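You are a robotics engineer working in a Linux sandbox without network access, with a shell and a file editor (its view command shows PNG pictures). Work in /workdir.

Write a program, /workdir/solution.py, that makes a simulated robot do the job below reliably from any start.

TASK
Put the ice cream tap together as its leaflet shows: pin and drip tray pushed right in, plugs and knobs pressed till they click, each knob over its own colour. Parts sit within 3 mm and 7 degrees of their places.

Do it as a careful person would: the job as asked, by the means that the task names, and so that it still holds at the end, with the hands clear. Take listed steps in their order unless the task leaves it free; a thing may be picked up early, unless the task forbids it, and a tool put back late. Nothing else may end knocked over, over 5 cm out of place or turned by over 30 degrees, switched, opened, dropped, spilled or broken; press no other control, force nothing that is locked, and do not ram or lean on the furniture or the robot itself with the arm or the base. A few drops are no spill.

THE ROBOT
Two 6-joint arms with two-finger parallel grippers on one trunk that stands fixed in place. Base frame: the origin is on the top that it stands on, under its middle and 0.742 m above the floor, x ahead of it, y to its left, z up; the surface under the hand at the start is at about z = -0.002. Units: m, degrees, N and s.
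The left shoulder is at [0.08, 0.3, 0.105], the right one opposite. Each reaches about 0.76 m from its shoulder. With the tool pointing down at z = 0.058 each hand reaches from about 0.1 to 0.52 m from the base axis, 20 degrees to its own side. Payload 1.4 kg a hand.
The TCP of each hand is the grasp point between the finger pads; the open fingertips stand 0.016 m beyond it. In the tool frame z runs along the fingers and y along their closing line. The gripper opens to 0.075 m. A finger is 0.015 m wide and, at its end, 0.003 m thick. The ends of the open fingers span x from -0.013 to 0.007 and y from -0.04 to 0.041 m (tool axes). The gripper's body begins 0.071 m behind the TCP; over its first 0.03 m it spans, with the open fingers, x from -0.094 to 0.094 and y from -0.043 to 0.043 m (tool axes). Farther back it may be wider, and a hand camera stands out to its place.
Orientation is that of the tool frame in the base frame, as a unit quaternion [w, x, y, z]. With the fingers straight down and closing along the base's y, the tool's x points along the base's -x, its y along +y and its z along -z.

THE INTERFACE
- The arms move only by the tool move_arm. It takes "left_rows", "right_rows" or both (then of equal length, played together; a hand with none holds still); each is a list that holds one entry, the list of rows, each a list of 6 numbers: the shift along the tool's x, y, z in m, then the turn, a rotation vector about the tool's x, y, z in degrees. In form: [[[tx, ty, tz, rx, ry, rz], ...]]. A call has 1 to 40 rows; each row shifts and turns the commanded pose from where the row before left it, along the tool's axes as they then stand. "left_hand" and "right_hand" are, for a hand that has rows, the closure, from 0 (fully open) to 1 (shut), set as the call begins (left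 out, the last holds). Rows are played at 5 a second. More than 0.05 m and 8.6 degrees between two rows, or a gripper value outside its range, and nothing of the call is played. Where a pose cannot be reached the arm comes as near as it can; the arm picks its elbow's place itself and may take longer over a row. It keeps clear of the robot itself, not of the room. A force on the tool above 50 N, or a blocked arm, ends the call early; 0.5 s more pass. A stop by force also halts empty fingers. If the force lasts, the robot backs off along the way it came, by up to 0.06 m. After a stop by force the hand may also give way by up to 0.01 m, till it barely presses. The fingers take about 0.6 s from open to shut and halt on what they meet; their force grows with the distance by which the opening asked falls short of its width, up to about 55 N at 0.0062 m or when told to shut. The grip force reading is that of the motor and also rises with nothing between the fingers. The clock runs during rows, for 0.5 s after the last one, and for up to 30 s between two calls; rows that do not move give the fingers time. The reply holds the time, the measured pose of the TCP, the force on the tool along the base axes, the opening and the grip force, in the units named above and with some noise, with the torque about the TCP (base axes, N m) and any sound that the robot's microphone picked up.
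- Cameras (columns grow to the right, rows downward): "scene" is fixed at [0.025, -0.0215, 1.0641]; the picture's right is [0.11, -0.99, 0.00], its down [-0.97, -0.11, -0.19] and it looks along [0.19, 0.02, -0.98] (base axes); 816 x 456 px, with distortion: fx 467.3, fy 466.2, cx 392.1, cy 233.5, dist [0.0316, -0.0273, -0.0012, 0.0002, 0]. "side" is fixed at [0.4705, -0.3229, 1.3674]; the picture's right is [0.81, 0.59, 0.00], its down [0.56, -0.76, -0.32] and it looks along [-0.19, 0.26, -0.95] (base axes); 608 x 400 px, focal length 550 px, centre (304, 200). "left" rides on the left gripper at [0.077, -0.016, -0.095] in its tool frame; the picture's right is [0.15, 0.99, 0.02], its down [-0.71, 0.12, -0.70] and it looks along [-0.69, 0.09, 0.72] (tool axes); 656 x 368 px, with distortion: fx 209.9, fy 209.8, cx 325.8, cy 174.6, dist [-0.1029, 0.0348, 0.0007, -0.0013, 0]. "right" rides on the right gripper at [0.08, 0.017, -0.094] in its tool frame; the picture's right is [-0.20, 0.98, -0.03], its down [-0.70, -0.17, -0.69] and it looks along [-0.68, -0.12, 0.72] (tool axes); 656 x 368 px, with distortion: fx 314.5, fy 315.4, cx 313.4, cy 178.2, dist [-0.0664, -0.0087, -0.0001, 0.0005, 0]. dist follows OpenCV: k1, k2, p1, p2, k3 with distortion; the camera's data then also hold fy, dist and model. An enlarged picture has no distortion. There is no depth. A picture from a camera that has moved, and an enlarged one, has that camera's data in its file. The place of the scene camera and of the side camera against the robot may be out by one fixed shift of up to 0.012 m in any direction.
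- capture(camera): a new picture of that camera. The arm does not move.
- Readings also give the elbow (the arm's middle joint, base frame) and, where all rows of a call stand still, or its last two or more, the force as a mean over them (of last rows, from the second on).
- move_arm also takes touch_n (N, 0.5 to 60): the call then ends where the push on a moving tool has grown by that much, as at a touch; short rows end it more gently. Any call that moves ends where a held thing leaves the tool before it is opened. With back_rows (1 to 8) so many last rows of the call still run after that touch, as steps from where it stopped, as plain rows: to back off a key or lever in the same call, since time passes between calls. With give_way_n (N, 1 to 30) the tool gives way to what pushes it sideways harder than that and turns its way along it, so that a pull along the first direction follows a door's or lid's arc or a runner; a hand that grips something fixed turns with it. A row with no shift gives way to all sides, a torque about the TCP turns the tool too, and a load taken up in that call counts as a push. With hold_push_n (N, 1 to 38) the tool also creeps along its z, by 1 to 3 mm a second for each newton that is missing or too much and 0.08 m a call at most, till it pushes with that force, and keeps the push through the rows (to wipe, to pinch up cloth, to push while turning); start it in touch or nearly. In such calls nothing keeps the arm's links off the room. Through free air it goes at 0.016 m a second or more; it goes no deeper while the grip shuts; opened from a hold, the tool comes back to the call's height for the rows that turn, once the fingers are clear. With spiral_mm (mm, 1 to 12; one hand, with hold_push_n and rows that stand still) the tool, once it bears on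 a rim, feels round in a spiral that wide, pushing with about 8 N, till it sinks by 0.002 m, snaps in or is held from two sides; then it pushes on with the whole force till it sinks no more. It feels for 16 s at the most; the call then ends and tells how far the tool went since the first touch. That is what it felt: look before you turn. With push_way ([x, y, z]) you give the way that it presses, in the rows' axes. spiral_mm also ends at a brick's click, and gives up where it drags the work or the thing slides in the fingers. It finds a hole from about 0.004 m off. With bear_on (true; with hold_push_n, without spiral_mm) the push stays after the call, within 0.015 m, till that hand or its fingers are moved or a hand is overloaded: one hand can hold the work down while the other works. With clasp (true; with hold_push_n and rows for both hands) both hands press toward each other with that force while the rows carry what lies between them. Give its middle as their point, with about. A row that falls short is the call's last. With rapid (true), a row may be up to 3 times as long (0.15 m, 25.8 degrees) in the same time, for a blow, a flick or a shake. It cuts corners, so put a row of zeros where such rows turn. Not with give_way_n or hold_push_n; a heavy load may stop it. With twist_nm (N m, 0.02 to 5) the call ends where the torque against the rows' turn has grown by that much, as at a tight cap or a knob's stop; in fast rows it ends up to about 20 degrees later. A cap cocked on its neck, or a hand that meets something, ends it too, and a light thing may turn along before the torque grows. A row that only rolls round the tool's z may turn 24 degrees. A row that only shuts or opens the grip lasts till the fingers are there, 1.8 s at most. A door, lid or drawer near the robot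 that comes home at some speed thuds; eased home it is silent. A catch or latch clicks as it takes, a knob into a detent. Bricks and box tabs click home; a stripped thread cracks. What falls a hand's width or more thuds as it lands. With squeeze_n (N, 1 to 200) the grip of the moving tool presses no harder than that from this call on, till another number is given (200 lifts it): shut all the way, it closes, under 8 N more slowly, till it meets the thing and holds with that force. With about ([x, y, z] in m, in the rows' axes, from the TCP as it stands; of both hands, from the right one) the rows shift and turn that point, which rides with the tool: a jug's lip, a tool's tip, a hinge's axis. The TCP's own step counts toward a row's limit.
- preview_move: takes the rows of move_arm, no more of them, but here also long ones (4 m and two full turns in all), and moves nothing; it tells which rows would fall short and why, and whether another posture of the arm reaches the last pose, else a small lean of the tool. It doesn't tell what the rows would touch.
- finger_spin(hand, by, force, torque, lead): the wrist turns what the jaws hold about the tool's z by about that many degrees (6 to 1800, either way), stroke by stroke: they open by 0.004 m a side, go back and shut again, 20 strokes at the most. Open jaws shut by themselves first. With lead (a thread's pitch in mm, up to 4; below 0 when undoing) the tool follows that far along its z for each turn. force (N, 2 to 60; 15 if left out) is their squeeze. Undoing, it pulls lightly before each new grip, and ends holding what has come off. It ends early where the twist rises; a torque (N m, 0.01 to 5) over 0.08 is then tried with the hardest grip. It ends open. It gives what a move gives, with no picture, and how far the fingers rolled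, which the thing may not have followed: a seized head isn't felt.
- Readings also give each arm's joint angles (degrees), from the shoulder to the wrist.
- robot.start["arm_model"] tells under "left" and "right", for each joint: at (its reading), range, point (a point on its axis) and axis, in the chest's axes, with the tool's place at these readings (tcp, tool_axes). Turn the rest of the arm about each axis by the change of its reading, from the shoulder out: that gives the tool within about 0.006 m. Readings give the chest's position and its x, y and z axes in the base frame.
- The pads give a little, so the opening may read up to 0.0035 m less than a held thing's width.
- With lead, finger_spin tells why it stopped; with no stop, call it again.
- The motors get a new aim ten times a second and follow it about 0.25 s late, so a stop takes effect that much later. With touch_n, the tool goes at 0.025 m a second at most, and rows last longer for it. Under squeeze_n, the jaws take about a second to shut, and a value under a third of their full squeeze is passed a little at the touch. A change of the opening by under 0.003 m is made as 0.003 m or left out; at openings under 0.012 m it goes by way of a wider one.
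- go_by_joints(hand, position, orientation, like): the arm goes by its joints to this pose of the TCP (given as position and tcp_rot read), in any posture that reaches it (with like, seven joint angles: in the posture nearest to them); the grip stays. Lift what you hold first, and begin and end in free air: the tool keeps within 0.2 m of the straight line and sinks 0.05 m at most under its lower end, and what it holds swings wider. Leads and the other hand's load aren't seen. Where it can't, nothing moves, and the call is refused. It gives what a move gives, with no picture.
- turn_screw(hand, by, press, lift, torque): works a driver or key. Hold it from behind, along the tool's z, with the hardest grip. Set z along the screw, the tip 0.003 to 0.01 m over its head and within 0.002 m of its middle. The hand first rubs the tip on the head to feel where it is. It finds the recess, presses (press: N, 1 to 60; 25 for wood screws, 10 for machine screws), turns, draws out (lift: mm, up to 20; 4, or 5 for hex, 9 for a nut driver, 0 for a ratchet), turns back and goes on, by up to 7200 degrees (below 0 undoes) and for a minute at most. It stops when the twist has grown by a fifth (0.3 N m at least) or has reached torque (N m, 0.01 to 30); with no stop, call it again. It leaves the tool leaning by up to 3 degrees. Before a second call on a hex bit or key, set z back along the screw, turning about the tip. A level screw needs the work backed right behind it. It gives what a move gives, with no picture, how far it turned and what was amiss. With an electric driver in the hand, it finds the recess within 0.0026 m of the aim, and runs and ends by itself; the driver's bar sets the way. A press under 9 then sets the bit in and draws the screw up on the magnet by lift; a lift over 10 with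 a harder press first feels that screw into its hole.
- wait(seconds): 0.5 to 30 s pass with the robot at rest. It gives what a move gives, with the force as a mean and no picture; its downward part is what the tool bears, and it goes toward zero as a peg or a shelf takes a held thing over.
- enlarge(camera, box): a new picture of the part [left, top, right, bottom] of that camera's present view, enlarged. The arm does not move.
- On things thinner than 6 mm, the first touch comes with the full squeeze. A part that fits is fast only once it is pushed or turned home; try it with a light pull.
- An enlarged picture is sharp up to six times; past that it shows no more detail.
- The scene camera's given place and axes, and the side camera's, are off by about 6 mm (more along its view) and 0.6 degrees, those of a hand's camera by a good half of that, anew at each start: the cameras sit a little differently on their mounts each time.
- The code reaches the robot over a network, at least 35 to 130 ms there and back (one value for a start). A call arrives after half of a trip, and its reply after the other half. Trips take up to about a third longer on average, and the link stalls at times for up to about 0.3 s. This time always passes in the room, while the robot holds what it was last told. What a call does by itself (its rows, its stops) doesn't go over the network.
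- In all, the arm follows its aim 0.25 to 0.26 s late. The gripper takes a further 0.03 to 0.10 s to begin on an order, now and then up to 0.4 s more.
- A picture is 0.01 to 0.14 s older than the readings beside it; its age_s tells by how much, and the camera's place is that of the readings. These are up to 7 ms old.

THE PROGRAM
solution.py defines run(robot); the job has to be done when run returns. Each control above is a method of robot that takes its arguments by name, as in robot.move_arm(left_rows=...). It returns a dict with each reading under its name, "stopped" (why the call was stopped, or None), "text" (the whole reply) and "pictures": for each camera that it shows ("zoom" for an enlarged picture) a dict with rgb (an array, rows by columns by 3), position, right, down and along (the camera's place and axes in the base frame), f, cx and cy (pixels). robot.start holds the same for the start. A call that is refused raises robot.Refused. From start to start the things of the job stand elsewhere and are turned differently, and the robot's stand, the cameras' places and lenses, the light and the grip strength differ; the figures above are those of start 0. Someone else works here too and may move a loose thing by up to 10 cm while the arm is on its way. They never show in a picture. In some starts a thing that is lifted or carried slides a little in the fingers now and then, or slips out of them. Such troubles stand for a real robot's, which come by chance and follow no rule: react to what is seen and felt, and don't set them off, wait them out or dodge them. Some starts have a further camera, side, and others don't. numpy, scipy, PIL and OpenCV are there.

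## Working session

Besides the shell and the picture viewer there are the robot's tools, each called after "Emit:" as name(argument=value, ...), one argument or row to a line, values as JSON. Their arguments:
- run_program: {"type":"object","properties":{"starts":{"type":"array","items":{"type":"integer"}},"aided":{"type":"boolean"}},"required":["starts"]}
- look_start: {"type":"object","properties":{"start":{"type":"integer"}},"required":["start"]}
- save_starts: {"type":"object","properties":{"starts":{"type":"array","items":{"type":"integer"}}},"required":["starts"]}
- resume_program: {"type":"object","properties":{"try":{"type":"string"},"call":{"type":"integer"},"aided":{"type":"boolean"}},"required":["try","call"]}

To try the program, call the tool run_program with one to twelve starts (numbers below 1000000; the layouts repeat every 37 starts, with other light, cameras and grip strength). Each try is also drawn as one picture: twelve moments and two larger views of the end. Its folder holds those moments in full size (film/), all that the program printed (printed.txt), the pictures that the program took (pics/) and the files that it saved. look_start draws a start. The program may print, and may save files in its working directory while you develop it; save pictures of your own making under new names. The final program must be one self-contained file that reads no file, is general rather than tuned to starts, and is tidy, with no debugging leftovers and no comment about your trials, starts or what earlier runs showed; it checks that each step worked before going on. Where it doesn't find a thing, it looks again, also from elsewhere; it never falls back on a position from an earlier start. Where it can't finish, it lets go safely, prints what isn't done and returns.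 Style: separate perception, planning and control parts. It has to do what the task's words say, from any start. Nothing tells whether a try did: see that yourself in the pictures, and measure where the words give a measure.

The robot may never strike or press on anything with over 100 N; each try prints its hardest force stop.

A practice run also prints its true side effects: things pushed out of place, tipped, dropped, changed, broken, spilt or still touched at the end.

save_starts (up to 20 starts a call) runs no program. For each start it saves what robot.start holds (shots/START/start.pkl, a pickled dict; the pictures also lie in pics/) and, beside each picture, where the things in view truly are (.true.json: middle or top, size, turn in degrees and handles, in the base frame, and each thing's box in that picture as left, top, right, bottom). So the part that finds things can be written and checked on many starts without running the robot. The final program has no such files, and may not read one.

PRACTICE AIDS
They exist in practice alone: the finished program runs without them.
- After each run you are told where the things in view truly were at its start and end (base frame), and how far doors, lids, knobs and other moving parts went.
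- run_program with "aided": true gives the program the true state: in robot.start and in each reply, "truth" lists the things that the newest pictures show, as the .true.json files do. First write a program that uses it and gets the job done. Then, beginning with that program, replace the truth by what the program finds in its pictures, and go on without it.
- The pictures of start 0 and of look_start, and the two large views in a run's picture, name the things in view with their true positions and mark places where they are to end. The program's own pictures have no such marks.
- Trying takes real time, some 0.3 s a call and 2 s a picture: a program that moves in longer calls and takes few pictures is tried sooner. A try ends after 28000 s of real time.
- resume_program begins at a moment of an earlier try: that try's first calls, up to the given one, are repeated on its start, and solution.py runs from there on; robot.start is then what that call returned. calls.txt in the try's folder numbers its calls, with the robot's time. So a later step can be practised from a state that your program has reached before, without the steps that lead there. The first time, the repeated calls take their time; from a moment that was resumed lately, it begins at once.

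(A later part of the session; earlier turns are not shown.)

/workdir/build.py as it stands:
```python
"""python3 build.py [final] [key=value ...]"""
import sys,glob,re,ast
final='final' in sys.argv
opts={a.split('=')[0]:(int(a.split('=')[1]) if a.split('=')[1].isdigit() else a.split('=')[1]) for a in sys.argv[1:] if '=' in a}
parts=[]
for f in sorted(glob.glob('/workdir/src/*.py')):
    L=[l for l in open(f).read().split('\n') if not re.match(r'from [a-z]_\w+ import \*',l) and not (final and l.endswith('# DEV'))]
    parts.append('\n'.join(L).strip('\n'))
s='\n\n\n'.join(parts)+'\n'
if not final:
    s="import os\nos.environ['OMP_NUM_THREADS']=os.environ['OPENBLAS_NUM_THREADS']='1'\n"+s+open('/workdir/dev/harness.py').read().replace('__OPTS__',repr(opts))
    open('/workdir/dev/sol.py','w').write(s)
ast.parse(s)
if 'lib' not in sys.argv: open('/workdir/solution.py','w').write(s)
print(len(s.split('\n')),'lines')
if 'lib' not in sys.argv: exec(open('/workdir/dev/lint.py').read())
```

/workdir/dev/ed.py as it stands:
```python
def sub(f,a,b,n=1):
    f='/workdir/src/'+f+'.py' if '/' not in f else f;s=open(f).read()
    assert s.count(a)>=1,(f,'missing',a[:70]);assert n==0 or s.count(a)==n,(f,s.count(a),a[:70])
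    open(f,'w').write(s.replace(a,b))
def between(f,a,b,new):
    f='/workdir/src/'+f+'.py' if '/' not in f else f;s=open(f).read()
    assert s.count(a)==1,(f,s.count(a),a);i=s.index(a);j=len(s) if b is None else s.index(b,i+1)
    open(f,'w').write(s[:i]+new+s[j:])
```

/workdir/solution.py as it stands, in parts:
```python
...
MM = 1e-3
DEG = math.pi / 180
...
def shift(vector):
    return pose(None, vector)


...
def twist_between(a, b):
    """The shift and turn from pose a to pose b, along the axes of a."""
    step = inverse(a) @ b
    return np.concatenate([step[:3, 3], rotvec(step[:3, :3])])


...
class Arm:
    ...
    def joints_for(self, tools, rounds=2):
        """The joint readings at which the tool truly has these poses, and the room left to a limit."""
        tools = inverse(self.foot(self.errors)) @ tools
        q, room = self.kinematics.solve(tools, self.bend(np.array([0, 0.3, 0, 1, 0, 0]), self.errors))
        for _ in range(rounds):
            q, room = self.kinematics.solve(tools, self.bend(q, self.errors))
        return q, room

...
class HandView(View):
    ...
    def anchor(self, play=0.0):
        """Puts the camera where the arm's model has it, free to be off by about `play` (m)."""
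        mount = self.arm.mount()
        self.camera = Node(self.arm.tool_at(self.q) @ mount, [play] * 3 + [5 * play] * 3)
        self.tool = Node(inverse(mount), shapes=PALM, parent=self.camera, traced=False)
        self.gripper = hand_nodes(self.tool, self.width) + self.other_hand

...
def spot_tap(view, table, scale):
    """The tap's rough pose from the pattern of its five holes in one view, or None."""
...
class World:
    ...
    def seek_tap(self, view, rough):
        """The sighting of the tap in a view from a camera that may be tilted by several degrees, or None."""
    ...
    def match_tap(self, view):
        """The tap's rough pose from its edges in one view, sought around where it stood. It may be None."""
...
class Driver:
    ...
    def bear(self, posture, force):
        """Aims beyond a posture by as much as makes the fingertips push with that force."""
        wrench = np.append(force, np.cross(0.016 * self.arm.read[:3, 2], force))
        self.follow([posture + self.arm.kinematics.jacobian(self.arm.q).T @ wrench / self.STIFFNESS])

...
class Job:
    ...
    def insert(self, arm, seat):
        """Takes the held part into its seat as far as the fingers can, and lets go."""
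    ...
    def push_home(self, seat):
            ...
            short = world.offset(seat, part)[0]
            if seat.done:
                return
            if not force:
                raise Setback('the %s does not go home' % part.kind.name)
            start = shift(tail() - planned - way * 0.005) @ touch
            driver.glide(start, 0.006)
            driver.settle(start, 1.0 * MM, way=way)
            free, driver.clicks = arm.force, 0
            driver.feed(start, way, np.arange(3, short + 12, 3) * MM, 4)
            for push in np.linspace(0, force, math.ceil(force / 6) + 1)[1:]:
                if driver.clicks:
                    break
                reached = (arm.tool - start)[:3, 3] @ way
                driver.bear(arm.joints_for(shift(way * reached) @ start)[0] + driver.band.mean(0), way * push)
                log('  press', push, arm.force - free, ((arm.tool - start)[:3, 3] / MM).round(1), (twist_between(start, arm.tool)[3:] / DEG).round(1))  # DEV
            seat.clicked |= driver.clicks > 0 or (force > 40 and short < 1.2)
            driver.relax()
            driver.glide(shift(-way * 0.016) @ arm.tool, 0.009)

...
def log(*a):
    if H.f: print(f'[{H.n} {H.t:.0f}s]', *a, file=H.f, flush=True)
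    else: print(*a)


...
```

```bash
cd /workdir; sed -n 705,708p runs/025_start53/dbg/calls.txt | sed 's/.*right_position/right_position/' | cut -c1-700; cat src/i_control.py
```

```text
right_position: [0.3127, -0.0866, 0.2053] | right_tcp_rot: [0.223, -0.272, 0.933, 0.071] | right_force: [-0.9, -1.2, 3.5] | right_torque: [0.02, -0.01, 0.03] | right_width: 0.0 | right_finger_force: 38.7 | right_joint angles: [40.8, -0.4, 0.0, 88.0, 65.4, 93.2, 7.5] | right_elbow: [0.0739, -0.2879, 0.3691] | right joints allow a turn about the tool's z of: [110.0, -130.0] | chest position: [0.0002, 0.0001, 0.1052] | chest axes: [[1.0, 0.0, 0.0001], [0.0, 1.0, 0.0], [-0.0001, 0.0, 1.0]] | head pan, tilt: [6.6, 64.4]
right_position: [0.3109, -0.0877, 0.2039] | right_tcp_rot: [0.217, -0.272, 0.935, 0.068] | right_force: [-0.9, 0.6, 9.5] | right_torque: [0.02, -0.03, 0.01] | right_width: 0.0 | right_finger_force: 39.0 | right_joint angles: [40.7, -0.1, 0.0, 87.8, 66.1, 93.1, 7.5] | right_elbow: [0.0752, -0.2869, 0.369] | right joints allow a turn about the tool's z of: [110.0, -130.0] | chest position: [0.0002, 0.0001, 0.1052] | chest axes: [[1.0, 0.0, 0.0001], [0.0, 1.0, 0.0], [-0.0001, 0.0, 1.0]] | head pan, tilt: [6.6, 64.4]
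right_position: [0.3146, -0.0861, 0.2055] | right_tcp_rot: [0.226, -0.271, 0.933, 0.069] | right_force: [0.8, 0.4, 0.2] | right_torque: [0.01, -0.07, -0.01] | right_width: 0.0 | right_finger_force: 0.1 | right_joint angles: [40.8, -0.1, 0.0, 87.7, 65.3, 93.4, 7.5] | right_elbow: [0.0752, -0.2869, 0.369] | right joints allow a turn about the tool's z of: [110.0, -130.0] | chest position: [0.0002, 0.0001, 0.1052] | chest axes: [[1.0, 0.0, 0.0], [0.0, 1.0, 0.0], [0.0, 0.0, 1.0]] | head pan, tilt: [6.6, 64.4] | heard: snap | stops so far: 1, the hardest at 50 N | stopped in row 4 (right hand): the force on the tool passed its limit at 50 N (the readings are from after the stop); the commanded po
right_position: [0.3135, -0.087, 0.2053] | right_tcp_rot: [0.223, -0.271, 0.934, 0.068] | right_force: [0.5, 0.5, 0.4] | right_torque: [-0.02, -0.04, -0.03] | right_width: 0.0 | right_finger_force: 0.0 | right_joint angles: [40.8, -0.1, 0.0, 87.7, 65.6, 93.4, 7.5] | right_elbow: [0.0752, -0.2869, 0.369] | left joints allow a turn about the tool's z of: [130.0, -120.0] | chest position: [0.0002, 0.0001, 0.1052] | chest axes: [[1.0, 0.0, 0.0], [0.0, 1.0, 0.0], [0.0, 0.0, 1.0]] | head pan, tilt: [6.6, 64.4] | stops so far: 1, the hardest at 50 N
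from h_planning import *

# ======================================================================================
# Control: one arm
# ======================================================================================


class Setback(Exception):
    """A step did not work out; the bench has to be looked over before going on."""


class Slipped(Setback):
    """The held part lies so differently in the fingers that the way to its seat has to be planned afresh."""


class Driver:
    """Moves one arm. The arm trails the pose that it is told (its aim), so small moves are made by
    shifting the aim by what the readings still lack."""

    STIFFNESS = np.array([80.0, 80, 80, 10, 10, 10])
    SWIRL = np.vstack([(0.3, 0), (0.65, 0), ring(np.arange(19) * math.pi / 9)[:, :2], (0.5, 0), (0, 0)])
    BAND = np.array([[-0.3, -0.7, -0.4, -0.6, -0.3, -0.3], [0.3, 0.4, 0.6, 0.2, 0.3, 0.3]]) * DEG

    def __init__(self, robot, world, arm):
        self.robot, self.world, self.arm = robot, world, arm
        self.aim, self.aim_known, self.band = arm.read, True, self.BAND.copy()
        self.clicks, self.leaning = 0, 0

    @property
    def aimed(self):
        return self.arm.kinematics.solve(self.aim)[0]

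    @property
    def lag(self):
        return self.aimed - self.arm.q

    @property
    def strain(self):
        """How far the aim lies beyond the tool, apart from what the joints' friction explains."""
        return (self.aim - self.arm.kinematics.forward(self.arm.q + np.clip(self.lag, *self.band)))[:3, 3]

    def send(self, poses, width=None):
        """Plays these poses as rows, and one more that stands still."""
        hand, poses = self.arm.hand, list(poses) + [poses[-1]]
        for first in range(0, len(poses), 40):
            batch = poses[first:first + 40]
            rows = [(twist_between(a, b) / [1, 1, 1, DEG, DEG, DEG]).tolist() for a, b in zip([self.aim] + batch, batch)]
            options = {hand + '_rows': [rows]}
            if width is not None and first == 0:
                options[hand + '_hand'] = float(np.clip(1 - width / WIDE_OPEN, 0, 1))
            self.aim = batch[-1]
            self.call(self.robot.move_arm, **options)

    def call(self, control, **options):
        try:
            reply = control(**options)
            self.world.note(reply)
            self.clicks += any(sound in str(reply.get('heard')) for sound in ('click', 'snap'))
            self.leaning = max(map(int, re.findall(r'leant on [^|\n]*?up to (\d+)', reply['text'])), default=0)
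            self.aim_known &= not any('out of reach' in key for key in reply)
            trouble = reply['stopped']
        except self.robot.Refused as refusal:
            trouble = str(refusal)
        if trouble:
            self.aim, self.aim_known = self.arm.read, False
            raise Setback('the %s arm was stopped: %s' % (self.arm.hand, trouble))

    def renew_aim(self):
        """After a stop, or rows that fell short, the aim is only roughly known. In free air, this sets it afresh."""
        if not self.aim_known:
            x, y, z, w = Rotation.from_matrix(self.aim[:3, :3]).as_quat().tolist()
            with contextlib.suppress(Setback):
                self.call(self.robot.go_by_joints, hand=self.arm.hand, position=self.aim[:3, 3].tolist(),
                          orientation=[w, x, y, z], like=self.arm.angles)
                self.aim_known, self.band = True, self.BAND.copy()
            log('renewed', self.aim_known, (self.lag / DEG).round(2))  # DEV

    def follow(self, postures, width=None):
        """Goes through these postures, slowly at both ends."""
        kinematics = self.arm.kinematics
        postures = np.clip(postures, kinematics.low + 0.3 * DEG, kinematics.high - 0.3 * DEG)
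        poses = kinematics.forward(joint_path(np.vstack([self.aimed, postures]), 0.5 * DEG))
        steps = np.array([twist_between(a, b) for a, b in zip(poses, poses[1:])])
        rows = np.cumsum(np.maximum(np.linalg.norm(steps[:, :3], axis=1) / 0.042,
                                    np.linalg.norm(steps[:, 3:], axis=1) / (7.3 * DEG)))
        marks = [0.25]
        while marks[-1] < rows[-1]:
            marks.append(marks[-1] + min(1.0, 0.25 + 0.3 * min(marks[-1], rows[-1] - marks[-1])))
        self.send(poses[np.searchsorted(rows, marks, 'right')], width)

    def grip(self, width):
        self.send([self.aim] * 4, width)

    def nudge(self, tool, free=True):
        """Shifts the aim by what the joints lack to this pose of the tool. A joint stays put within a band
        of lags, so the lag skips most of that band where the joint is to turn back. Moves in `free` air
        tell where the band's edges lie."""
        arm, start, lag, leaning = self.arm, self.arm.q, self.lag, self.leaning
        goal, room = arm.joints_for(tool)
        if room < -1.5 * DEG:
            raise Setback('the %s arm cannot reach there' % arm.hand)
        low, high = self.band.mean(0) + np.outer([-1, 1], np.maximum(np.ptp(self.band, axis=0) / 2 - 0.18 * DEG, 0))
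        self.follow([goal + np.select([goal > start + 0.06 * DEG, goal < start - 0.06 * DEG],
                                      [np.maximum(lag, high), np.minimum(lag, low)], lag)])
        for side, moved in enumerate((arm.q < start - 0.25 * DEG, arm.q > start + 0.25 * DEG)):
            change = 0.3 * np.clip(self.lag - self.band[side], -DEG, DEG) * (moved & free)
            self.band[side] += change
            self.band[1 - side] += 0.3 * change
        if free and norm(self.strain) > 6 * MM: log('strain %.1f' % (norm(self.strain) / MM), arm.force)  # DEV
        if (free and norm(self.strain) > 15 * MM) or self.leaning > leaning + 2:
            self.relax()
            self.aim_known = False
            raise Setback('the %s arm meets something' % arm.hand)

    def settle(self, tool, tolerance, point=PINCH[:3, 3], way=np.zeros(3), tries=4):
        """Nudges till a point that rides with the tool is where this pose has it. A miss along `way`
        counts little. Tells the miss."""
        for left in range(tries, -1, -1):
            miss = apply(self.arm.tool, point) - apply(tool, point)
            miss = norm(miss - 0.75 * way * (miss @ way))
            if miss < tolerance or not left:
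                return miss
            self.nudge(tool)

    def glide(self, tool, step, free=True):
        """Goes straight to a pose, and corrects the way at each step."""
        start = self.arm.tool
        count = math.ceil(norm(tool[:3, 3] - start[:3, 3]) / step)
        for k in range(count):
            self.nudge(blend(start, tool, (k + 1) / count), free)

    def feed(self, tool, way, marks, most=10.0, sideways=None):
        """Goes on along a line through a pose, from mark to mark. Where the tool sticks, it feels about along
        the two directions `sideways`, if given. Where going on takes a push of more than `most`, or the tool
        stays far behind, it stops. Tells how far the tool got."""
        force, strain, reached, sway = self.arm.force, self.strain, 0.0, 0.0
        for before, mark in zip([0.0] + list(marks), marks):
            if mark < min(reached, marks[-1]):
                continue
            was, goal = reached, min(mark, reached + max(1.5 * (mark - before), 3 * MM))
            for _ in range(2):
                self.nudge(shift(way * goal) @ tool, False)
                stuck = (self.arm.tool - tool)[:3, 3] @ way < min(goal - 2 * MM, was + 1.3 * MM)
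                if not stuck or (self.strain - strain) @ way > 2.5 * MM:
                    break
            sway = min(max(sway + 3 * MM, 5 * MM), 11 * MM) * stuck
            if stuck and sideways is not None:
                self.send([shift(sway * offset @ sideways) @ self.aim for offset in self.SWIRL])
            reached = (self.arm.tool - tool)[:3, 3] @ way
            push, behind = (force - self.arm.force) @ way, (self.strain - strain) @ way
            log('  feed %.1f reached %.1f push %.1f behind %.1f' % (mark / MM, reached / MM, push / 1, behind / MM), 'STIR' * bool(stuck and sideways is not None), (twist_between(shift(way * reached) @ tool, self.arm.tool) / [MM, MM, MM, DEG, DEG, DEG]).round(1))  # DEV
            if push > most or behind > 15 * MM:
                break
        return reached

    def bear(self, posture, force):
        """Aims beyond a posture by as much as makes the fingertips push with that force."""
        wrench = np.append(force, np.cross(0.016 * self.arm.read[:3, 2], force))
        self.follow([posture + self.arm.kinematics.jacobian(self.arm.q).T @ wrench / self.STIFFNESS])

    def relax(self):
        """Takes the aim back to where the arm is, so that the hand presses on nothing."""
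        self.follow([self.arm.q + self.band.mean(0)])

    def look(self, points=None, margin=0.0):
        """A picture of these points and a margin round them, or of the wide field ahead of the fingers."""
        lens = self.arm.lens
        size, centre = np.array(np.shape(lens['rgb'])[1::-1]), np.array([lens['cx'], lens['cy']])
        if points is None:
            half = min(size[0] / 2, 1.1 * lens['f']) * size / size[0]
            middle = centre - [0, 0.33 * lens['f']]
        else:
            local = apply(inverse(self.arm.tool @ self.arm.mount()), points)
            local = np.vstack([local + side * margin * (EX + EY) for side in (-1, 1)])
            flat = np.clip(local[:, :2] / np.maximum(local[:, 2:], 0.02), -1.2, 1.2)
            square = (flat ** 2).sum(1, keepdims=True)
            pixels = np.clip(centre + lens['f'] * flat * (1 + square * (lens['dist'][0] + square * lens['dist'][1])), 0, size)
            half, middle = np.maximum(np.ptp(pixels, axis=0) / 2, 56), (pixels.min(0) + pixels.max(0)) / 2
        middle = np.clip(middle, half, size - half)
        picture = self.robot.enlarge(camera=self.arm.hand, box=[int(v) for v in (*(middle - half), *(middle + half))])
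        return HandView(self.arm, picture['pictures']['zoom'], self.world.other(self.arm))
```

```bash
cd /workdir && cat src/g_world.py
```

```text
from f_table import *

# ======================================================================================
# Perception: all that is known of the bench, and how new pictures change it
# ======================================================================================

PINCH = shift(10 * MM * EZ)
SURE = 0.52
FOOT = np.array([0.037, 0.1, 0.056])


def slip_between(before, after):
    """By how much a part has slid and turned at the pads between two of its poses in a hand."""
    slip = twist_between(inverse(before) @ PINCH, inverse(after) @ PINCH)
    return np.array([norm(slip[:3]), norm(slip[3:])])


def squared(in_hand):
    """A part's pose in the hand once the pads have turned its axis across their closing line, or along it."""
    axis = in_hand[:3, 2]
    return turned_about(in_hand, rot_between(axis, axis * (EY if abs(axis[1]) > 0.7 else 1 - EY)), PINCH[:3, 3])


def least_support(kind):
    """How well pictures must bear a part out for it to count as seen. Bare metal has edges all over."""
    return 0.4 if kind.colour is None else 0.27


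class World:
    def __init__(self, start):
        self.arms = [Arm(hand, start) for hand in HANDS]
        self.calibration = Calibration(self.arms)
        self.shapes, self.flavours, self.tap_known = tap_shapes(), None, False
        self.parts, self.overview, self.mishaps = [], None, []
        self.clutter, self.covered = np.zeros(MAP_SHAPE, np.float32), np.ones(MAP_SHAPE, bool)

    @property
    def table(self):
        return self.calibration.state[2]

    @property
    def scale(self):
        return self.calibration.scale

    def other(self, arm):
        return self.arms[arm is self.arms[0]]

    def on_tap(self, points):
        return apply(self.calibration.tap, np.asarray(points, float) * self.scale * MM)

    def way(self, seat):
        return self.calibration.tap[:3, :3] @ seat.way

    def seat_frame(self, seat, short=0.0):
        return self.calibration.tap @ pose(seat.axes, (seat.place - seat.way * short) * self.scale * MM)

    def offset(self, seat, part):
        """How far a part is short of its seat and beside the way in (mm), and by how much it is turned."""
        frame = inverse(self.calibration.tap) @ part.frame
        home = pose(seat.axes, seat.place)
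        miss = apply(frame, seat.lead * self.scale * MM) / (self.scale * MM) - apply(home, seat.lead)
        axis = 2 if part.kind.fold > 2 else 0
        turned = angle_between(frame[:3, axis], home[:3, axis])
        return -miss @ seat.way, norm(np.cross(miss, seat.way)), max(turned, angle_between(frame[:3, 2], home[:3, 2]))

    def loose(self, kind):
        return [part for part in self.parts if part.kind is kind and part.seat is None and part.in_hand is None]

    def tap_node(self, traced=False):
        return Node(self.calibration.tap, shapes=self.shapes, scale=self.scale, traced=traced)

    def part_nodes(self, without=None):
        return [part.node(self.scale) for part in self.parts if part is not without]

    def blockers(self, without=None):
        return [self.tap_node()] + self.part_nodes(without)

    def note(self, reply):
        for arm in self.arms:
            before = arm.q
            arm.note(reply)
            self.calibration.travelled(arm, norm(arm.q - before))
            if arm.held:
                arm.held.frame = arm.tool @ arm.held.in_hand

    def heights(self, without=None, trim=0.0):
        """The height of everything over the table, but for one part and for what the hands hold.
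        The clutter's outlines are taken back by `trim`."""
        heights = cv2.erode(self.clutter, disc(trim / CELL))
        heights[footprint(ring(np.arange(12) * math.pi / 6) * 0.06)] = 0.03
        heights[footprint(self.on_tap(BASE))] = PLATE * MM * self.tap_known
        nodes = [self.tap_node()] * self.tap_known
        parts = [part for part in self.parts if part is not without and part.in_hand is None]
        nodes += [part.node(self.scale) for part in parts]
        if not any(part.kind is PIN and part.seat for part in self.parts):
            nodes += [Node(part.frame, shapes=LEVER_BERTH, scale=self.scale) for part in parts if part.kind is LEVER and part.seat]
        for node in nodes:
            centre, radius = ball_around(tuple(node.shapes))
            centre = apply(node.frame, centre * self.scale * MM)
            cells = np.argwhere(footprint(centre + corners((-1, -1, 0), (1, 1, 0)) * radius * self.scale * MM))
            eye = centre * [1, 1, 0] + EZ * (self.table + 20)
            tops = 20 * (1 - first_hit([node], eye, place_of(cells, self.table) - eye))
            np.maximum.at(heights, tuple(cells.T), tops)
        return heights

    # The tap and the arms

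    def learn_cameras(self, views):
        for arm in self.arms:
            own = [view for view in views if view.arm is arm]
            arm.white = colour_cast(own)
            for view in own:
                view.rgb /= arm.white.astype(np.float32)
            self.calibration.set_bracket(arm, find_bracket(arm, own))

    def sight_tap(self, view, frame, play, blockers=()):
        """How well a view bears out the tap near this pose, and the sighting. Valves and plugs that are
        home count as marks of the tap."""
        view.anchor(play)
        nodes, move = [Node(frame, shapes=self.shapes, scale=self.scale), *blockers], frame @ inverse(self.calibration.tap)
        for part in self.parts:
            if part.kind in (VALVE, PLUG) and part.seat and part.seat.done:
                spread = np.array([0.25, 0.25, 0.5, 0, 0, 0]) * MM
                nodes.append(Node(move @ self.seat_frame(part.seat), spread, part.kind.shapes, self.scale))
            else:
                nodes.append(Part(part.kind, move @ part.frame if part.seat else part.frame).node(self.scale))
        fit([view], nodes, min(play, 5 * MM), 0.3 * MM)
        points = sum(node.points for node in nodes)
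        support = sum(node.support * node.points for node in nodes) / points if points > 50 else 0.0
        if points > 50: log('  tap', view.arm.hand, round(support, 2), points, (self.calibration.miss(self.calibration.state, view.sighting(nodes[0])) / [MM, MM, MM, DEG, DEG, DEG]).round(1))  # DEV
        return support, view.sighting(nodes[0])

    def sight_tap_anew(self, view, blockers):
        """Seeks the tap all round the place where a view fails to show it. Gives None unless it is surely
        found; if so, the arm has more play in this posture than usual."""
        moves = 5 * MM * ring(np.arange(6) * math.pi / 3) @ view.camera.frame[:3, :3].T
        found = [self.sight_tap(view, shift(move) @ self.calibration.tap, 10 * MM, blockers) for move in moves]
        best = max(found, key=lambda option: option[0])
        if best[0] < SURE:
            return None
        self.calibration.loosen_arm(view.arm, 0.5 * DEG)
        return best

    def seek_tap(self, view, rough):
        """The sighting of the tap in a view from a camera that may be tilted by several degrees, or None."""
        top, best = apply(rough, TOP * self.scale * MM * EZ), (SURE, None)
        for tilt in [0 * EZ, *(4 * DEG * ring(np.arange(6) * math.pi / 3)), *(8 * DEG * ring(np.arange(10) * math.pi / 5))]:
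            found = self.sight_tap(view, turned_about(rough, rot(tilt), top), 20 * MM)
            best = max(best, found, key=lambda option: option[0])
            if best[0] > SURE + 0.1:
                break
        return best[1]

    def absorb(self, sightings, rounds=2):
        """Refines the calibration; the parts in the tap go with the tap."""
        before = self.calibration.tap
        self.calibration.absorb(sightings, rounds)
        self.carry_with_tap(before)

    def carry_with_tap(self, before):
        for part in self.parts:
            if part.seat:
                part.frame = self.calibration.tap @ inverse(before) @ part.frame

    def match_tap(self, view):
        """The tap's rough pose from its edges in one view, sought around where it stood. It may be None."""
        tap, best = self.calibration.tap, (0.3, None)
        for x, y in itertools.product((-0.07, 0, 0.07), repeat=2):
            middle = self.on_tap((0, 0, TOP - 10)) + [x, y, 0]
            if not view.shows(view.project(middle), 20):
                continue
            matcher = Matcher(view, middle, 0.05, 0.16, 3 * MM)
            for turn in np.arange(-35, 36, 7) * DEG:
                node = Node(shift([x, y, 0]) @ tap @ spin(turn), shapes=self.shapes, scale=self.scale)
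                score, move = matcher.best(node)
                if score > best[0]:
                    best = score, shift(view.on_level(view.project(middle + move), middle[2]) - middle) @ node.frame
        return best[1]

    def find_tap(self, views, moved=True):
        """Finds the tap wherever it stands. Tells whether it was seen."""
        sightings, frame = [], None
        for view in views:
            view.anchor()
            rough = None if self.overview else spot_tap(view, self.table, self.scale)
            if rough is None and self.tap_known:
                rough = frame if self.overview and len(sightings) > 1 else self.match_tap(view)
            found = None if rough is None else self.seek_tap(view, rough)
            if found:
                sightings, frame = sightings + [found], rough
        if sightings and moved:
            before = self.calibration.tap
            self.calibration.state[[0, 1, 3]] = *frame[:2, 3], heading(frame[:3, 0])
            self.calibration.loosen_tap(0.05)
            self.carry_with_tap(before)
            self.tap_known = True
        self.absorb(sightings, 6)
        return bool(sightings)

    def track_tap(self, views, play, least, blockers=()):
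        """Refines the calibration by the views that bear the tap out by `least`. Gives the arm of each."""
        found = [self.sight_tap(view, self.calibration.tap, play, blockers) for view in views]
        if self.overview and len(views) <= 2:
            found = [(0 < first[0] <= least and self.sight_tap_anew(view, blockers)) or first for view, first in zip(views, found)]
        sightings = [sighting for support, sighting in found if support > least]
        if self.overview and sightings and min(map(self.calibration.slip, sightings)) > 2.5 * MM:
            self.calibration.loosen_tap(0.01)
        self.absorb(sightings, 2 + 2 * (len(views) > 2))
        for view in views:
            view.anchor()
        return [sighting[0] for sighting in sightings]

    def read_labels(self, views):
        """The flavours of the three labels from left to right, or None where the views leave it open."""
        likes, blockers = np.zeros((3, 3)), self.blockers()
        spots = np.array([(FRONT - 1, y, TOP - 24.3 + z) for y in range(-20, 21, 4) for z in (-11, -8, 8, 11)])
        for view, (row, y) in itertools.product(views, enumerate(ROWS)):
            points, eye = self.on_tap(spots + EY * y), view.camera.frame[:3, 3]
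            pixels = view.project(points)
            shown = view.shows(pixels) & (first_hit(blockers + view.gripper, eye, points - eye) > 1)
            if unit(points[0] - eye) @ self.calibration.tap[:3, 0] > 0.25:
                likes[row] += [np.mean(likeness(sample(view.rgb, pixels), flavour) * shown) for flavour in FLAVOURS]
        rated = sorted((likes[range(3), order].sum(), order) for order in itertools.permutations(range(3)))
        if rated[-1][0] > 1.3 * rated[-2][0] + 0.3:
            self.flavours = [FLAVOURS[k] for k in rated[-1][1]]
            self.shapes = tap_shapes(self.flavours)
        return self.flavours

    # The table

    def take_stock(self, views):
        """Starts afresh with the loose parts that a round of views shows. Gives those known before."""
        untouched, former = self.overview is None, [part for part in self.parts if not part.seat]
        self.overview = Overview(views, self.tap_node(), self.table, [] if untouched else self.overview.boards)
        self.parts = [part for part in self.parts if part.seat]
        for kind in STOCK:
            wanted = self.missing(kind)
            if wanted:
                rests = [0] if kind is LEVER and untouched else range(len(kind.rests))
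                self.parts += find_parts(self.overview, kind, wanted, self.scale, self.explained(3 * MM), rests)[:wanted]
        self.draw_map()
        return former

    def missing(self, kind):
        return STOCK[kind] - sum(part.kind is kind for part in self.parts)

    def explained(self, margin):
        mask = footprint(self.on_tap(BASE), margin)
        for arm in self.arms:
            mask |= footprint(arm.kinematics.base + corners(-FOOT, FOOT), margin)
        for part in self.parts:
            mask |= footprint(part.skin(self.scale), margin)
        return mask

    def draw_map(self):
        self.clutter, self.covered = self.overview.heights(self.explained(13 * MM))
        for arm in self.arms:
            foot = footprint(arm.kinematics.base + ring(np.arange(12) * math.pi / 6) * [0.08, 0.14, 0])
            self.clutter[foot] = np.minimum(self.clutter[foot], 0.02)

    def recognise(self, kind, views, place, radius, expected=None):
        """The part of this kind that close views show near a place on the table, or None."""
        blockers = self.blockers(expected)
        part = match_part(kind, views, np.array([*place[:2], self.table]), radius, self.scale, blockers,
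                          range(len(kind.rests)))
        if expected:
            same = refine_part(expected, views, self.scale, blockers, 5 * MM)
            part = same if same.evidence > part.evidence - (12 if expected.support > 0.6 else 3) else part
        log('recognise', kind.name, round(part.support, 2), round(part.frame[2, 2], 1), part.middle(self.scale), expected and (round(same.support, 2), (twist_between(expected.frame, part.frame) / [MM, MM, MM, DEG, DEG, DEG]).round(1)))  # DEV
        show('rec', views, [part.node(self.scale, [])] + blockers)  # DEV
        return part if part.support > 0.4 else None

    # Parts in a hand and in the tap

    def drop(self, arm):
        """Takes the part that has left a hand to lie on the table below it."""
        part, arm.held = arm.held, None
        part.frame, part.in_hand = shift(EZ * (self.table - part.skin(self.scale)[:, 2].min())) @ part.frame, None

    def likely_slips(self, views):
        """The few slides and turns between the pads that best explain views of a held part."""
        part, tool = views[0].arm.held, views[0].tool
        slides = np.array([(x, 0, z) for x in np.arange(-24, 25, 1.5) for z in np.arange(-24, 25, 1.5)]) * MM
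        tilts = np.arange(-90, 91, 5) * DEG
        matchers = [Matcher(view, part.middle(self.scale), 0.03, part.kind.radius * MM, MM) for view in views]
        matchers[0].hide(views[0].gripper[:3])
        scores = -0.1 * np.abs(tilts)[:, None] - 3 * np.linalg.norm(slides, axis=1)
        for row, tilt in zip(scores, tilts):
            frame = tool.frame @ PINCH @ pose(rot_about(1, tilt)) @ inverse(PINCH) @ part.in_hand
            node = Node(frame, shapes=part.kind.shapes, scale=self.scale)
            row += sum(matcher.rate(node, self.blockers(part), slides @ tool.frame[:3, :3].T) for matcher in matchers)
        peaks = np.argwhere(scores == ndimage.maximum_filter(scores.reshape(len(tilts), 33, 33), 5).reshape(scores.shape))
        return [pose(rot_about(1, tilts[i]), slides[j]) for i, j in peaks[np.argsort(-scores[tuple(peaks.T)])[:5]]]

    def fit_held(self, views, in_hand, slack, reach, slip=np.eye(4)):
        """The held part's node, fitted from this pose in the hand after a slip."""
        part = views[0].arm.held
        for view in views:
            view.anchor(0.5 * MM * (len(views) > 1))
        spread = np.array([4 * MM, 0.7 * MM, 4 * MM, 2 * DEG, 8 * DEG, 2 * DEG]) * (0.4 if part.kind is TRAY else 1)
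        grip = Node(PINCH @ slip, spread * slack, parent=views[0].tool)
        roll = [0, 0, 0, 0, 0, 10 * DEG * slack * (part.kind is LEVER)]
        held = Node(inverse(PINCH) @ in_hand, roll, part.kind.shapes, self.scale, parent=grip)
        held.shaded = True
        fit(views, [held, self.tap_node(len(views) > 1)] + self.part_nodes(part), reach)
        return held

    def watch_held(self, views, slack):
        """Refines how the part lies in the hand that took the first view. `slack` (1 at most) is how
        unsure that is. Tells whether the views show the part, unless it is hidden in them."""
        arm = views[0].arm
        part, back = arm.held, inverse(arm.tool_at(views[0].q))
        fits = [self.fit_held(views, part.in_hand, slack, (3 + 4 * slack) * MM), self.fit_held(views, part.in_hand, 1, 10 * MM)]
        if fits[0].points < 12:
            return True
        if fits[0].support < 0.6:
            fits += [self.fit_held(views, part.in_hand, 1, 3 * MM, slip) for slip in self.likely_slips(views)]
        doubt = 1.5 if part.kind is TRAY else 0.4
        best = max(fits, key=lambda node: node.evidence + 4 * (node is fits[0])
                   - doubt * (slip_between(part.in_hand, back @ node.frame) / [MM, DEG]).sum())
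        if slack == 1 and len(views) > 1 and part.kind.fold in (1, ROUND):
            twin = self.fit_held(views, back @ best.frame @ part.kind.twin(self.scale), 1, 5 * MM)
            log('twin', part.kind.name, round(best.evidence), round(twin.evidence))  # DEV
            best = twin if twin.evidence > best.evidence + 25 else best
        log('held', round(best.support, 2), best.points, (twist_between(inverse(PINCH), inverse(PINCH) @ inverse(arm.tool_at(views[0].q)) @ best.frame @ inverse(part.in_hand)) / [MM, MM, MM, DEG, DEG, DEG]).round(1), np.round([n.evidence for n in fits]))  # DEV
        show('held', views, [best, self.tap_node(len(views) > 1)] + self.part_nodes(part))  # DEV
        seen = best.support > least_support(part.kind)
        if seen:
            part.in_hand = back @ best.frame
            part.frame = arm.tool @ part.in_hand
        return seen

    def watch_seated(self, seat, views):
        """Refines where a part sits that was put in its seat. Tells whether the views show it."""
        part, best = seat.part, None
        way, short = self.way(seat), self.offset(seat, seat.part)[0]
        home = min(self.seat_frame(seat) @ part.kind.turns, key=lambda frame: norm(frame - part.frame))
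        guesses = [(home, 0.35)] + [(shift(way * advance * self.scale * MM) @ part.frame, 1.0)
                                    for advance in sorted(np.arange(short, -8 - 24 * (part.kind is LEVER), -5), key=abs)[:14]]
        blockers = self.blockers(part)
        for frame, play in guesses:
            spread = np.column_stack([np.diag([1.5 * MM] * 3 + [3 * DEG] * 3) * play, np.r_[way @ frame[:3, :3] * 0.01, 0, 0, 0]])
            node = Node(frame, spread, part.kind.shapes, self.scale)
            node.shaded = part.kind is TRAY
            fit(views, [node] + blockers, 4 * MM)
            if best is None or node.support > best.support + 0.01:
                best = node
        seen = best.support > least_support(part.kind)
        if seen:
            part.frame = best.frame
        log('seated', round(best.support, 2), best.points, np.array(self.offset(seat, part)) / [1, 1, DEG])  # DEV
        show('seated', views, [best] + blockers)  # DEV
        return seen
```

View /workdir/runs/025_start81/dbg/0424_held.jpg

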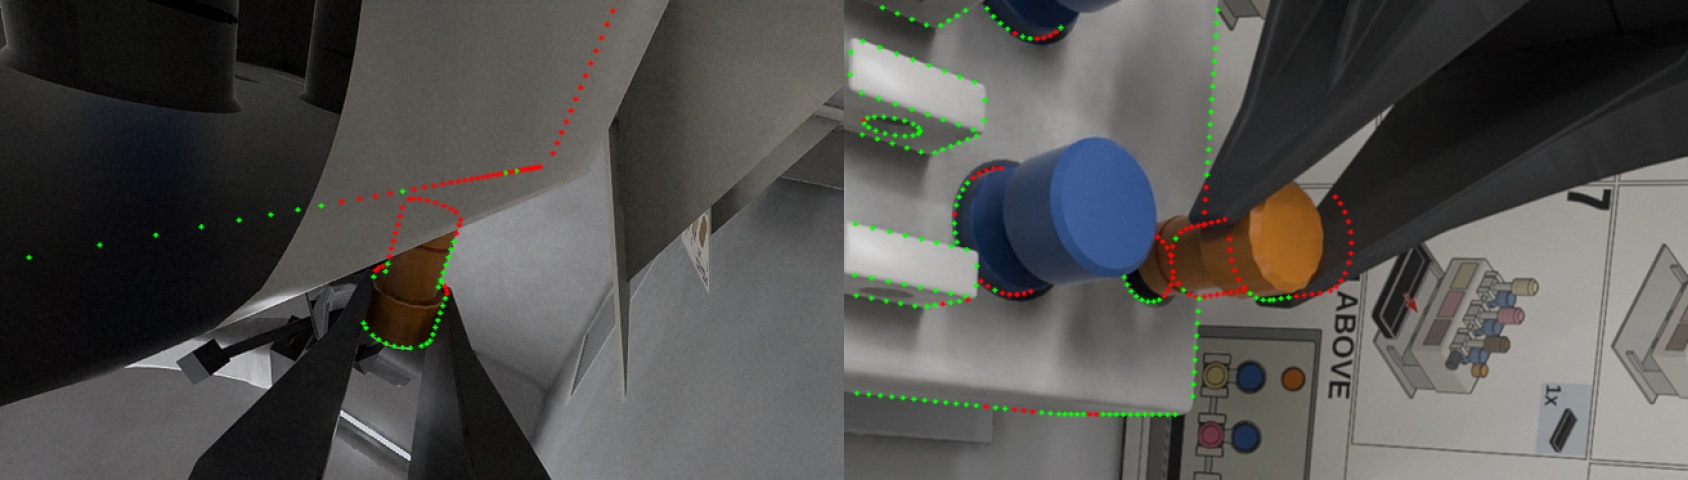

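```bash
cd /workdir; SKIP="CHECKP\|travel" W=160 dev/lg.sh 25 81 57 125 | awk '!/tap (left|right) 0\.[0-3]/' | head -60; ls runs/025_start81/pics | sed -n 1,30p | tr '\n' ' '; grep -n "def spot_tap" -A38 src/f_table.py
```

```text
[104 213s] tap left 0.77 426 [-2.8 9. 1.5 -0.7 4.3 1. ]
[104 213s] tap left 0.76 525 [4.8 -5.7 -5.5 1.2 -3.5 -2.2]
[104 213s] tap right 0.75 385 [-0.4 0.7 -1.1 0.2 0.1 -0. ]
[104 213s] tap right 0.75 530 [-0.2 -0.7 -0. -0.2 0. -0.1]
[104 213s] tap right 0.65 436 [-0.1 -0.8 -0.2 -0.1 -0. 0.3]
[104 213s] tap right 0.42 377 [24.8 43.7 19.4 -0.1 0.1 0. ]
[104 213s] tap right 0.42 377 [24.7 44.4 20.2 0.1 0.1 0.1]
[104 213s] tap right 0.42 377 [25.7 43.6 19.6 -0.1 -0.1 -0.1]
[104 213s] tap right 0.42 377 [25.7 42.9 19. -0.3 -0. -0.1]
[104 213s] tap right 0.42 377 [24.8 42.8 18.7 -0.4 0.2 -0. ]
[104 213s] tap right 0.42 378 [23.5 43.9 19.3 -0.1 0.4 0.2]
[104 213s] tap right 0.42 378 [23.4 44.7 20.1 0.2 0.4 0.2]
[104 213s] tap right 0.42 377 [24.2 45.3 21. 0.4 0.1 0.2]
[104 213s] tap right 0.42 377 [25.8 44.3 20.5 0.1 -0.2 -0. ]
[104 213s] tap right 0.41 377 [26.7 43.3 19.6 -0.2 -0.3 -0.2]
[104 213s] tap right 0.42 377 [26.7 42.3 18.8 -0.5 -0.2 -0.3]
[104 213s] tap right 0.42 379 [25.9 41.8 18.2 -0.6 0. -0.2]
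[104 213s] tap right 0.41 379 [20. 46.5 21.1 0.6 0.9 0.8]
[104 213s] tap right 0.42 378 [23.1 45.6 20.8 0.4 0.4 0.3]
[118 262s] tap left 0.77 426 [-1.5 -0.8 -1.2 -0.2 0.2 -0. ]
[118 262s] tap left 0.75 429 [-0.1 0.2 -1.8 -0.2 0.3 -0.2]
[118 262s] tap left 0.81 440 [-0.1 0.5 1. -0.2 0.1 -0.3]
[118 262s] tap right 0.72 470 [-0. -0.7 0.1 -0. 0.1 -0.3]
[118 262s] tap right 0.71 512 [-0.4 -0.3 -0.6 -0.1 -0.2 0.1]
[118 262s] tap left 0.77 426 [1.3 -0.8 0.3 -0.1 -0.1 0.3]
[118 262s] tap left 0.76 525 [0.6 -0.7 -0.5 0.2 -0. -0.2]
[118 262s] tap left 0.76 138 [1.5 -0.8 0.2 0.3 -0.1 0.1]
[118 262s] tap right 0.75 384 [-0.3 0.5 -0.7 0.1 0.1 -0.1]
[118 262s] tap right 0.75 530 [-0.1 -0.6 0.2 -0.2 0. -0.1]
[118 262s] tap right 0.71 92 [0.3 -0.1 -0. 0.2 -0.1 0.2]
[118 262s] tap right 0.65 437 [-0. -0.7 -0.2 -0. -0. 0.2]
[118 262s] tap right 0.69 262 [-0.1 -0.7 0.5 0.1 0.1 -0. ]
[118 262s] tap left 0.77 426 [-0.1 -0.4 -0.1 -0.2 0. 0.1]
[118 262s] tap left 0.75 429 [0. 0.1 -0.4 0. -0. -0. ]
[118 262s] tap left 0.81 440 [-0.3 -0. 0.5 -0.1 0.1 -0.1]
[118 262s] tap right 0.67 332 [0.2 -0.5 0.3 -0.4 -0.1 0.1]
[118 262s] tap right 0.72 470 [-0.2 -0.4 0.1 -0. 0.1 -0.3]
[118 262s] tap right 0.71 512 [-0.1 -0.1 -0.3 -0.1 -0.1 0.1]
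[118 262s] cal [0.417 -0.108 -0.002 0.212 1.081] [0.7 -0.3 0.1 1.4 -0.3 0.2 -0. 0. -0. 0. 0.1 0.1 0. 0.3 -0.1 0. 0.8 0.6 0.3 0.1 0. 0.9 -0.5 0.3 0.1 -0.8 1.7 0.
[118 262s] stock [('drip ', 0.84), ('valve', 0.78), ('valve', 0.77), ('valve', 0.68), ('plug', 0.79), ('plug', 0.7), ('vanil', 0.69), ('berry', 0.73), ('cocoa',
[118 262s] transfer valve [0. -55. 62.6] right 0.7 lean 30 None
[120 296s] recognise valve 0.58 1.0 [0.141 -0.066 0.044] (0.47, ([-2.2, 1.3, 0.4, -0. , 0.1, -4.1]))
[123 299s] feed 12.0 reached 13.3 push 1.5 behind 0.9 [-0.3 0.5 0.1 0.3 -0.1 0.3]
[124 301s] feed 24.0 reached 23.4 push 3.5 behind 1.3 [0.1 -1.7 -0. 0.2 0.2 -0. ]
[125 302s] feed 34.0 reached 34.7 push 2.8 behind 0.7 [0.9 -0.9 -0.4 0.1 -0.1 0.1]
000_left.json 000_left.png 000_right.json 000_right.png 000_scene.json 000_scene.png 000_side.json 000_side.png 008_zoom.json 008_zoom.png 010_zoom.json 010_zoom.png 012_zoom.json 012_zoom.png 015_zoom.json 015_zoom.png 018_zoom.json 018_zoom.png 020_zoom.json 020_zoom.png 022_zoom.json 022_zoom.png 025_zoom.json 025_zoom.png 027_zoom.json 027_zoom.png 031_zoom.json 031_zoom.png 034_zoom.json 034_zoom.png 
```

```bash
cd /workdir && cat > /tmp/e1.py <<'EOF'
import sys; sys.path.insert(0,'/workdir/dev')
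from ed import *
sub('g_world','''    def find_tap(self, views, moved=True):
        """Finds the tap wherever it stands. Tells whether it was seen."""
        sightings, frame = [], None
        for view in views:
            view.anchor()
            rough = None if self.overview else spot_tap(view, self.table, self.scale)
            if rough is None and self.tap_known:
                rough = frame if self.overview and len(sightings) > 1 else self.match_tap(view)
            found = None if rough is None else self.seek_tap(view, rough)
            if found:
                sightings, frame = sightings + [found], rough
''','''    def rough_taps(self, view, agreed):
        """Rough poses of the tap to try in a view; None where a search fails. Other views may have `agreed` on one."""
        if not self.overview:
            view.anchor()
            yield spot_tap(view, self.table, self.scale)
        if self.tap_known:
            view.anchor()
            yield self.match_tap(view) if agreed is None else agreed

    def find_tap(self, views, moved=True):
        """Finds the tap wherever it stands. Tells whether it was seen."""
        sightings, frame = [], None
        for view in views:
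            for rough in self.rough_taps(view, frame if self.overview and len(sightings) > 1 else None):
                found = None if rough is None else self.seek_tap(view, rough)
                if found:
                    sightings, frame = sightings + [found], rough
                    break
''')
sub('j_job','''            for push in np.linspace(0, force, math.ceil(force / 6) + 1)[1:]:
                if driver.clicks:
                    break
                reached = (arm.tool - start)[:3, 3] @ way
                driver.bear(arm.joints_for(shift(way * reached) @ start)[0] + driver.band.mean(0), way * push)
                log('  press', push, arm.force - free, ((arm.tool - start)[:3, 3] / MM).round(1), (twist_between(start, arm.tool)[3:] / DEG).round(1))  # DEV
''','''            driver.press(start, way, force)
''')
sub('j_job','''            free, driver.clicks = arm.force, 0
''','''            driver.clicks = 0
''')
sub('i_control','''    def relax(self):
''','''    def press(self, tool, way, force):
        """Presses along a line through a pose, harder and harder, till something clicks or that force is reached.
        The jolt of a part that snaps in may stop the arm; that is no setback."""
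        free = self.arm.force  # DEV
        for push in np.linspace(0, force, math.ceil(force / 6) + 1)[1:]:
            if self.clicks:
                return
            reached = (self.arm.tool - tool)[:3, 3] @ way
            try:
                self.bear(self.arm.joints_for(shift(way * reached) @ tool)[0] + self.band.mean(0), way * push)
            except Setback:
                if not self.clicks:
                    raise
            log('  press', push, self.arm.force - free, ((self.arm.tool - tool)[:3, 3] / MM).round(1), (twist_between(tool, self.arm.tool)[3:] / DEG).round(1))  # DEV

    def relax(self):
''')
EOF
python3 /tmp/e1.py && python3 build.py && cp -r src /tmp/src_026 && ls -la solution.py
```

```text
3023 lines
-rw-r--r-- 1 agent agent 160614 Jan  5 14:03 solution.py
```

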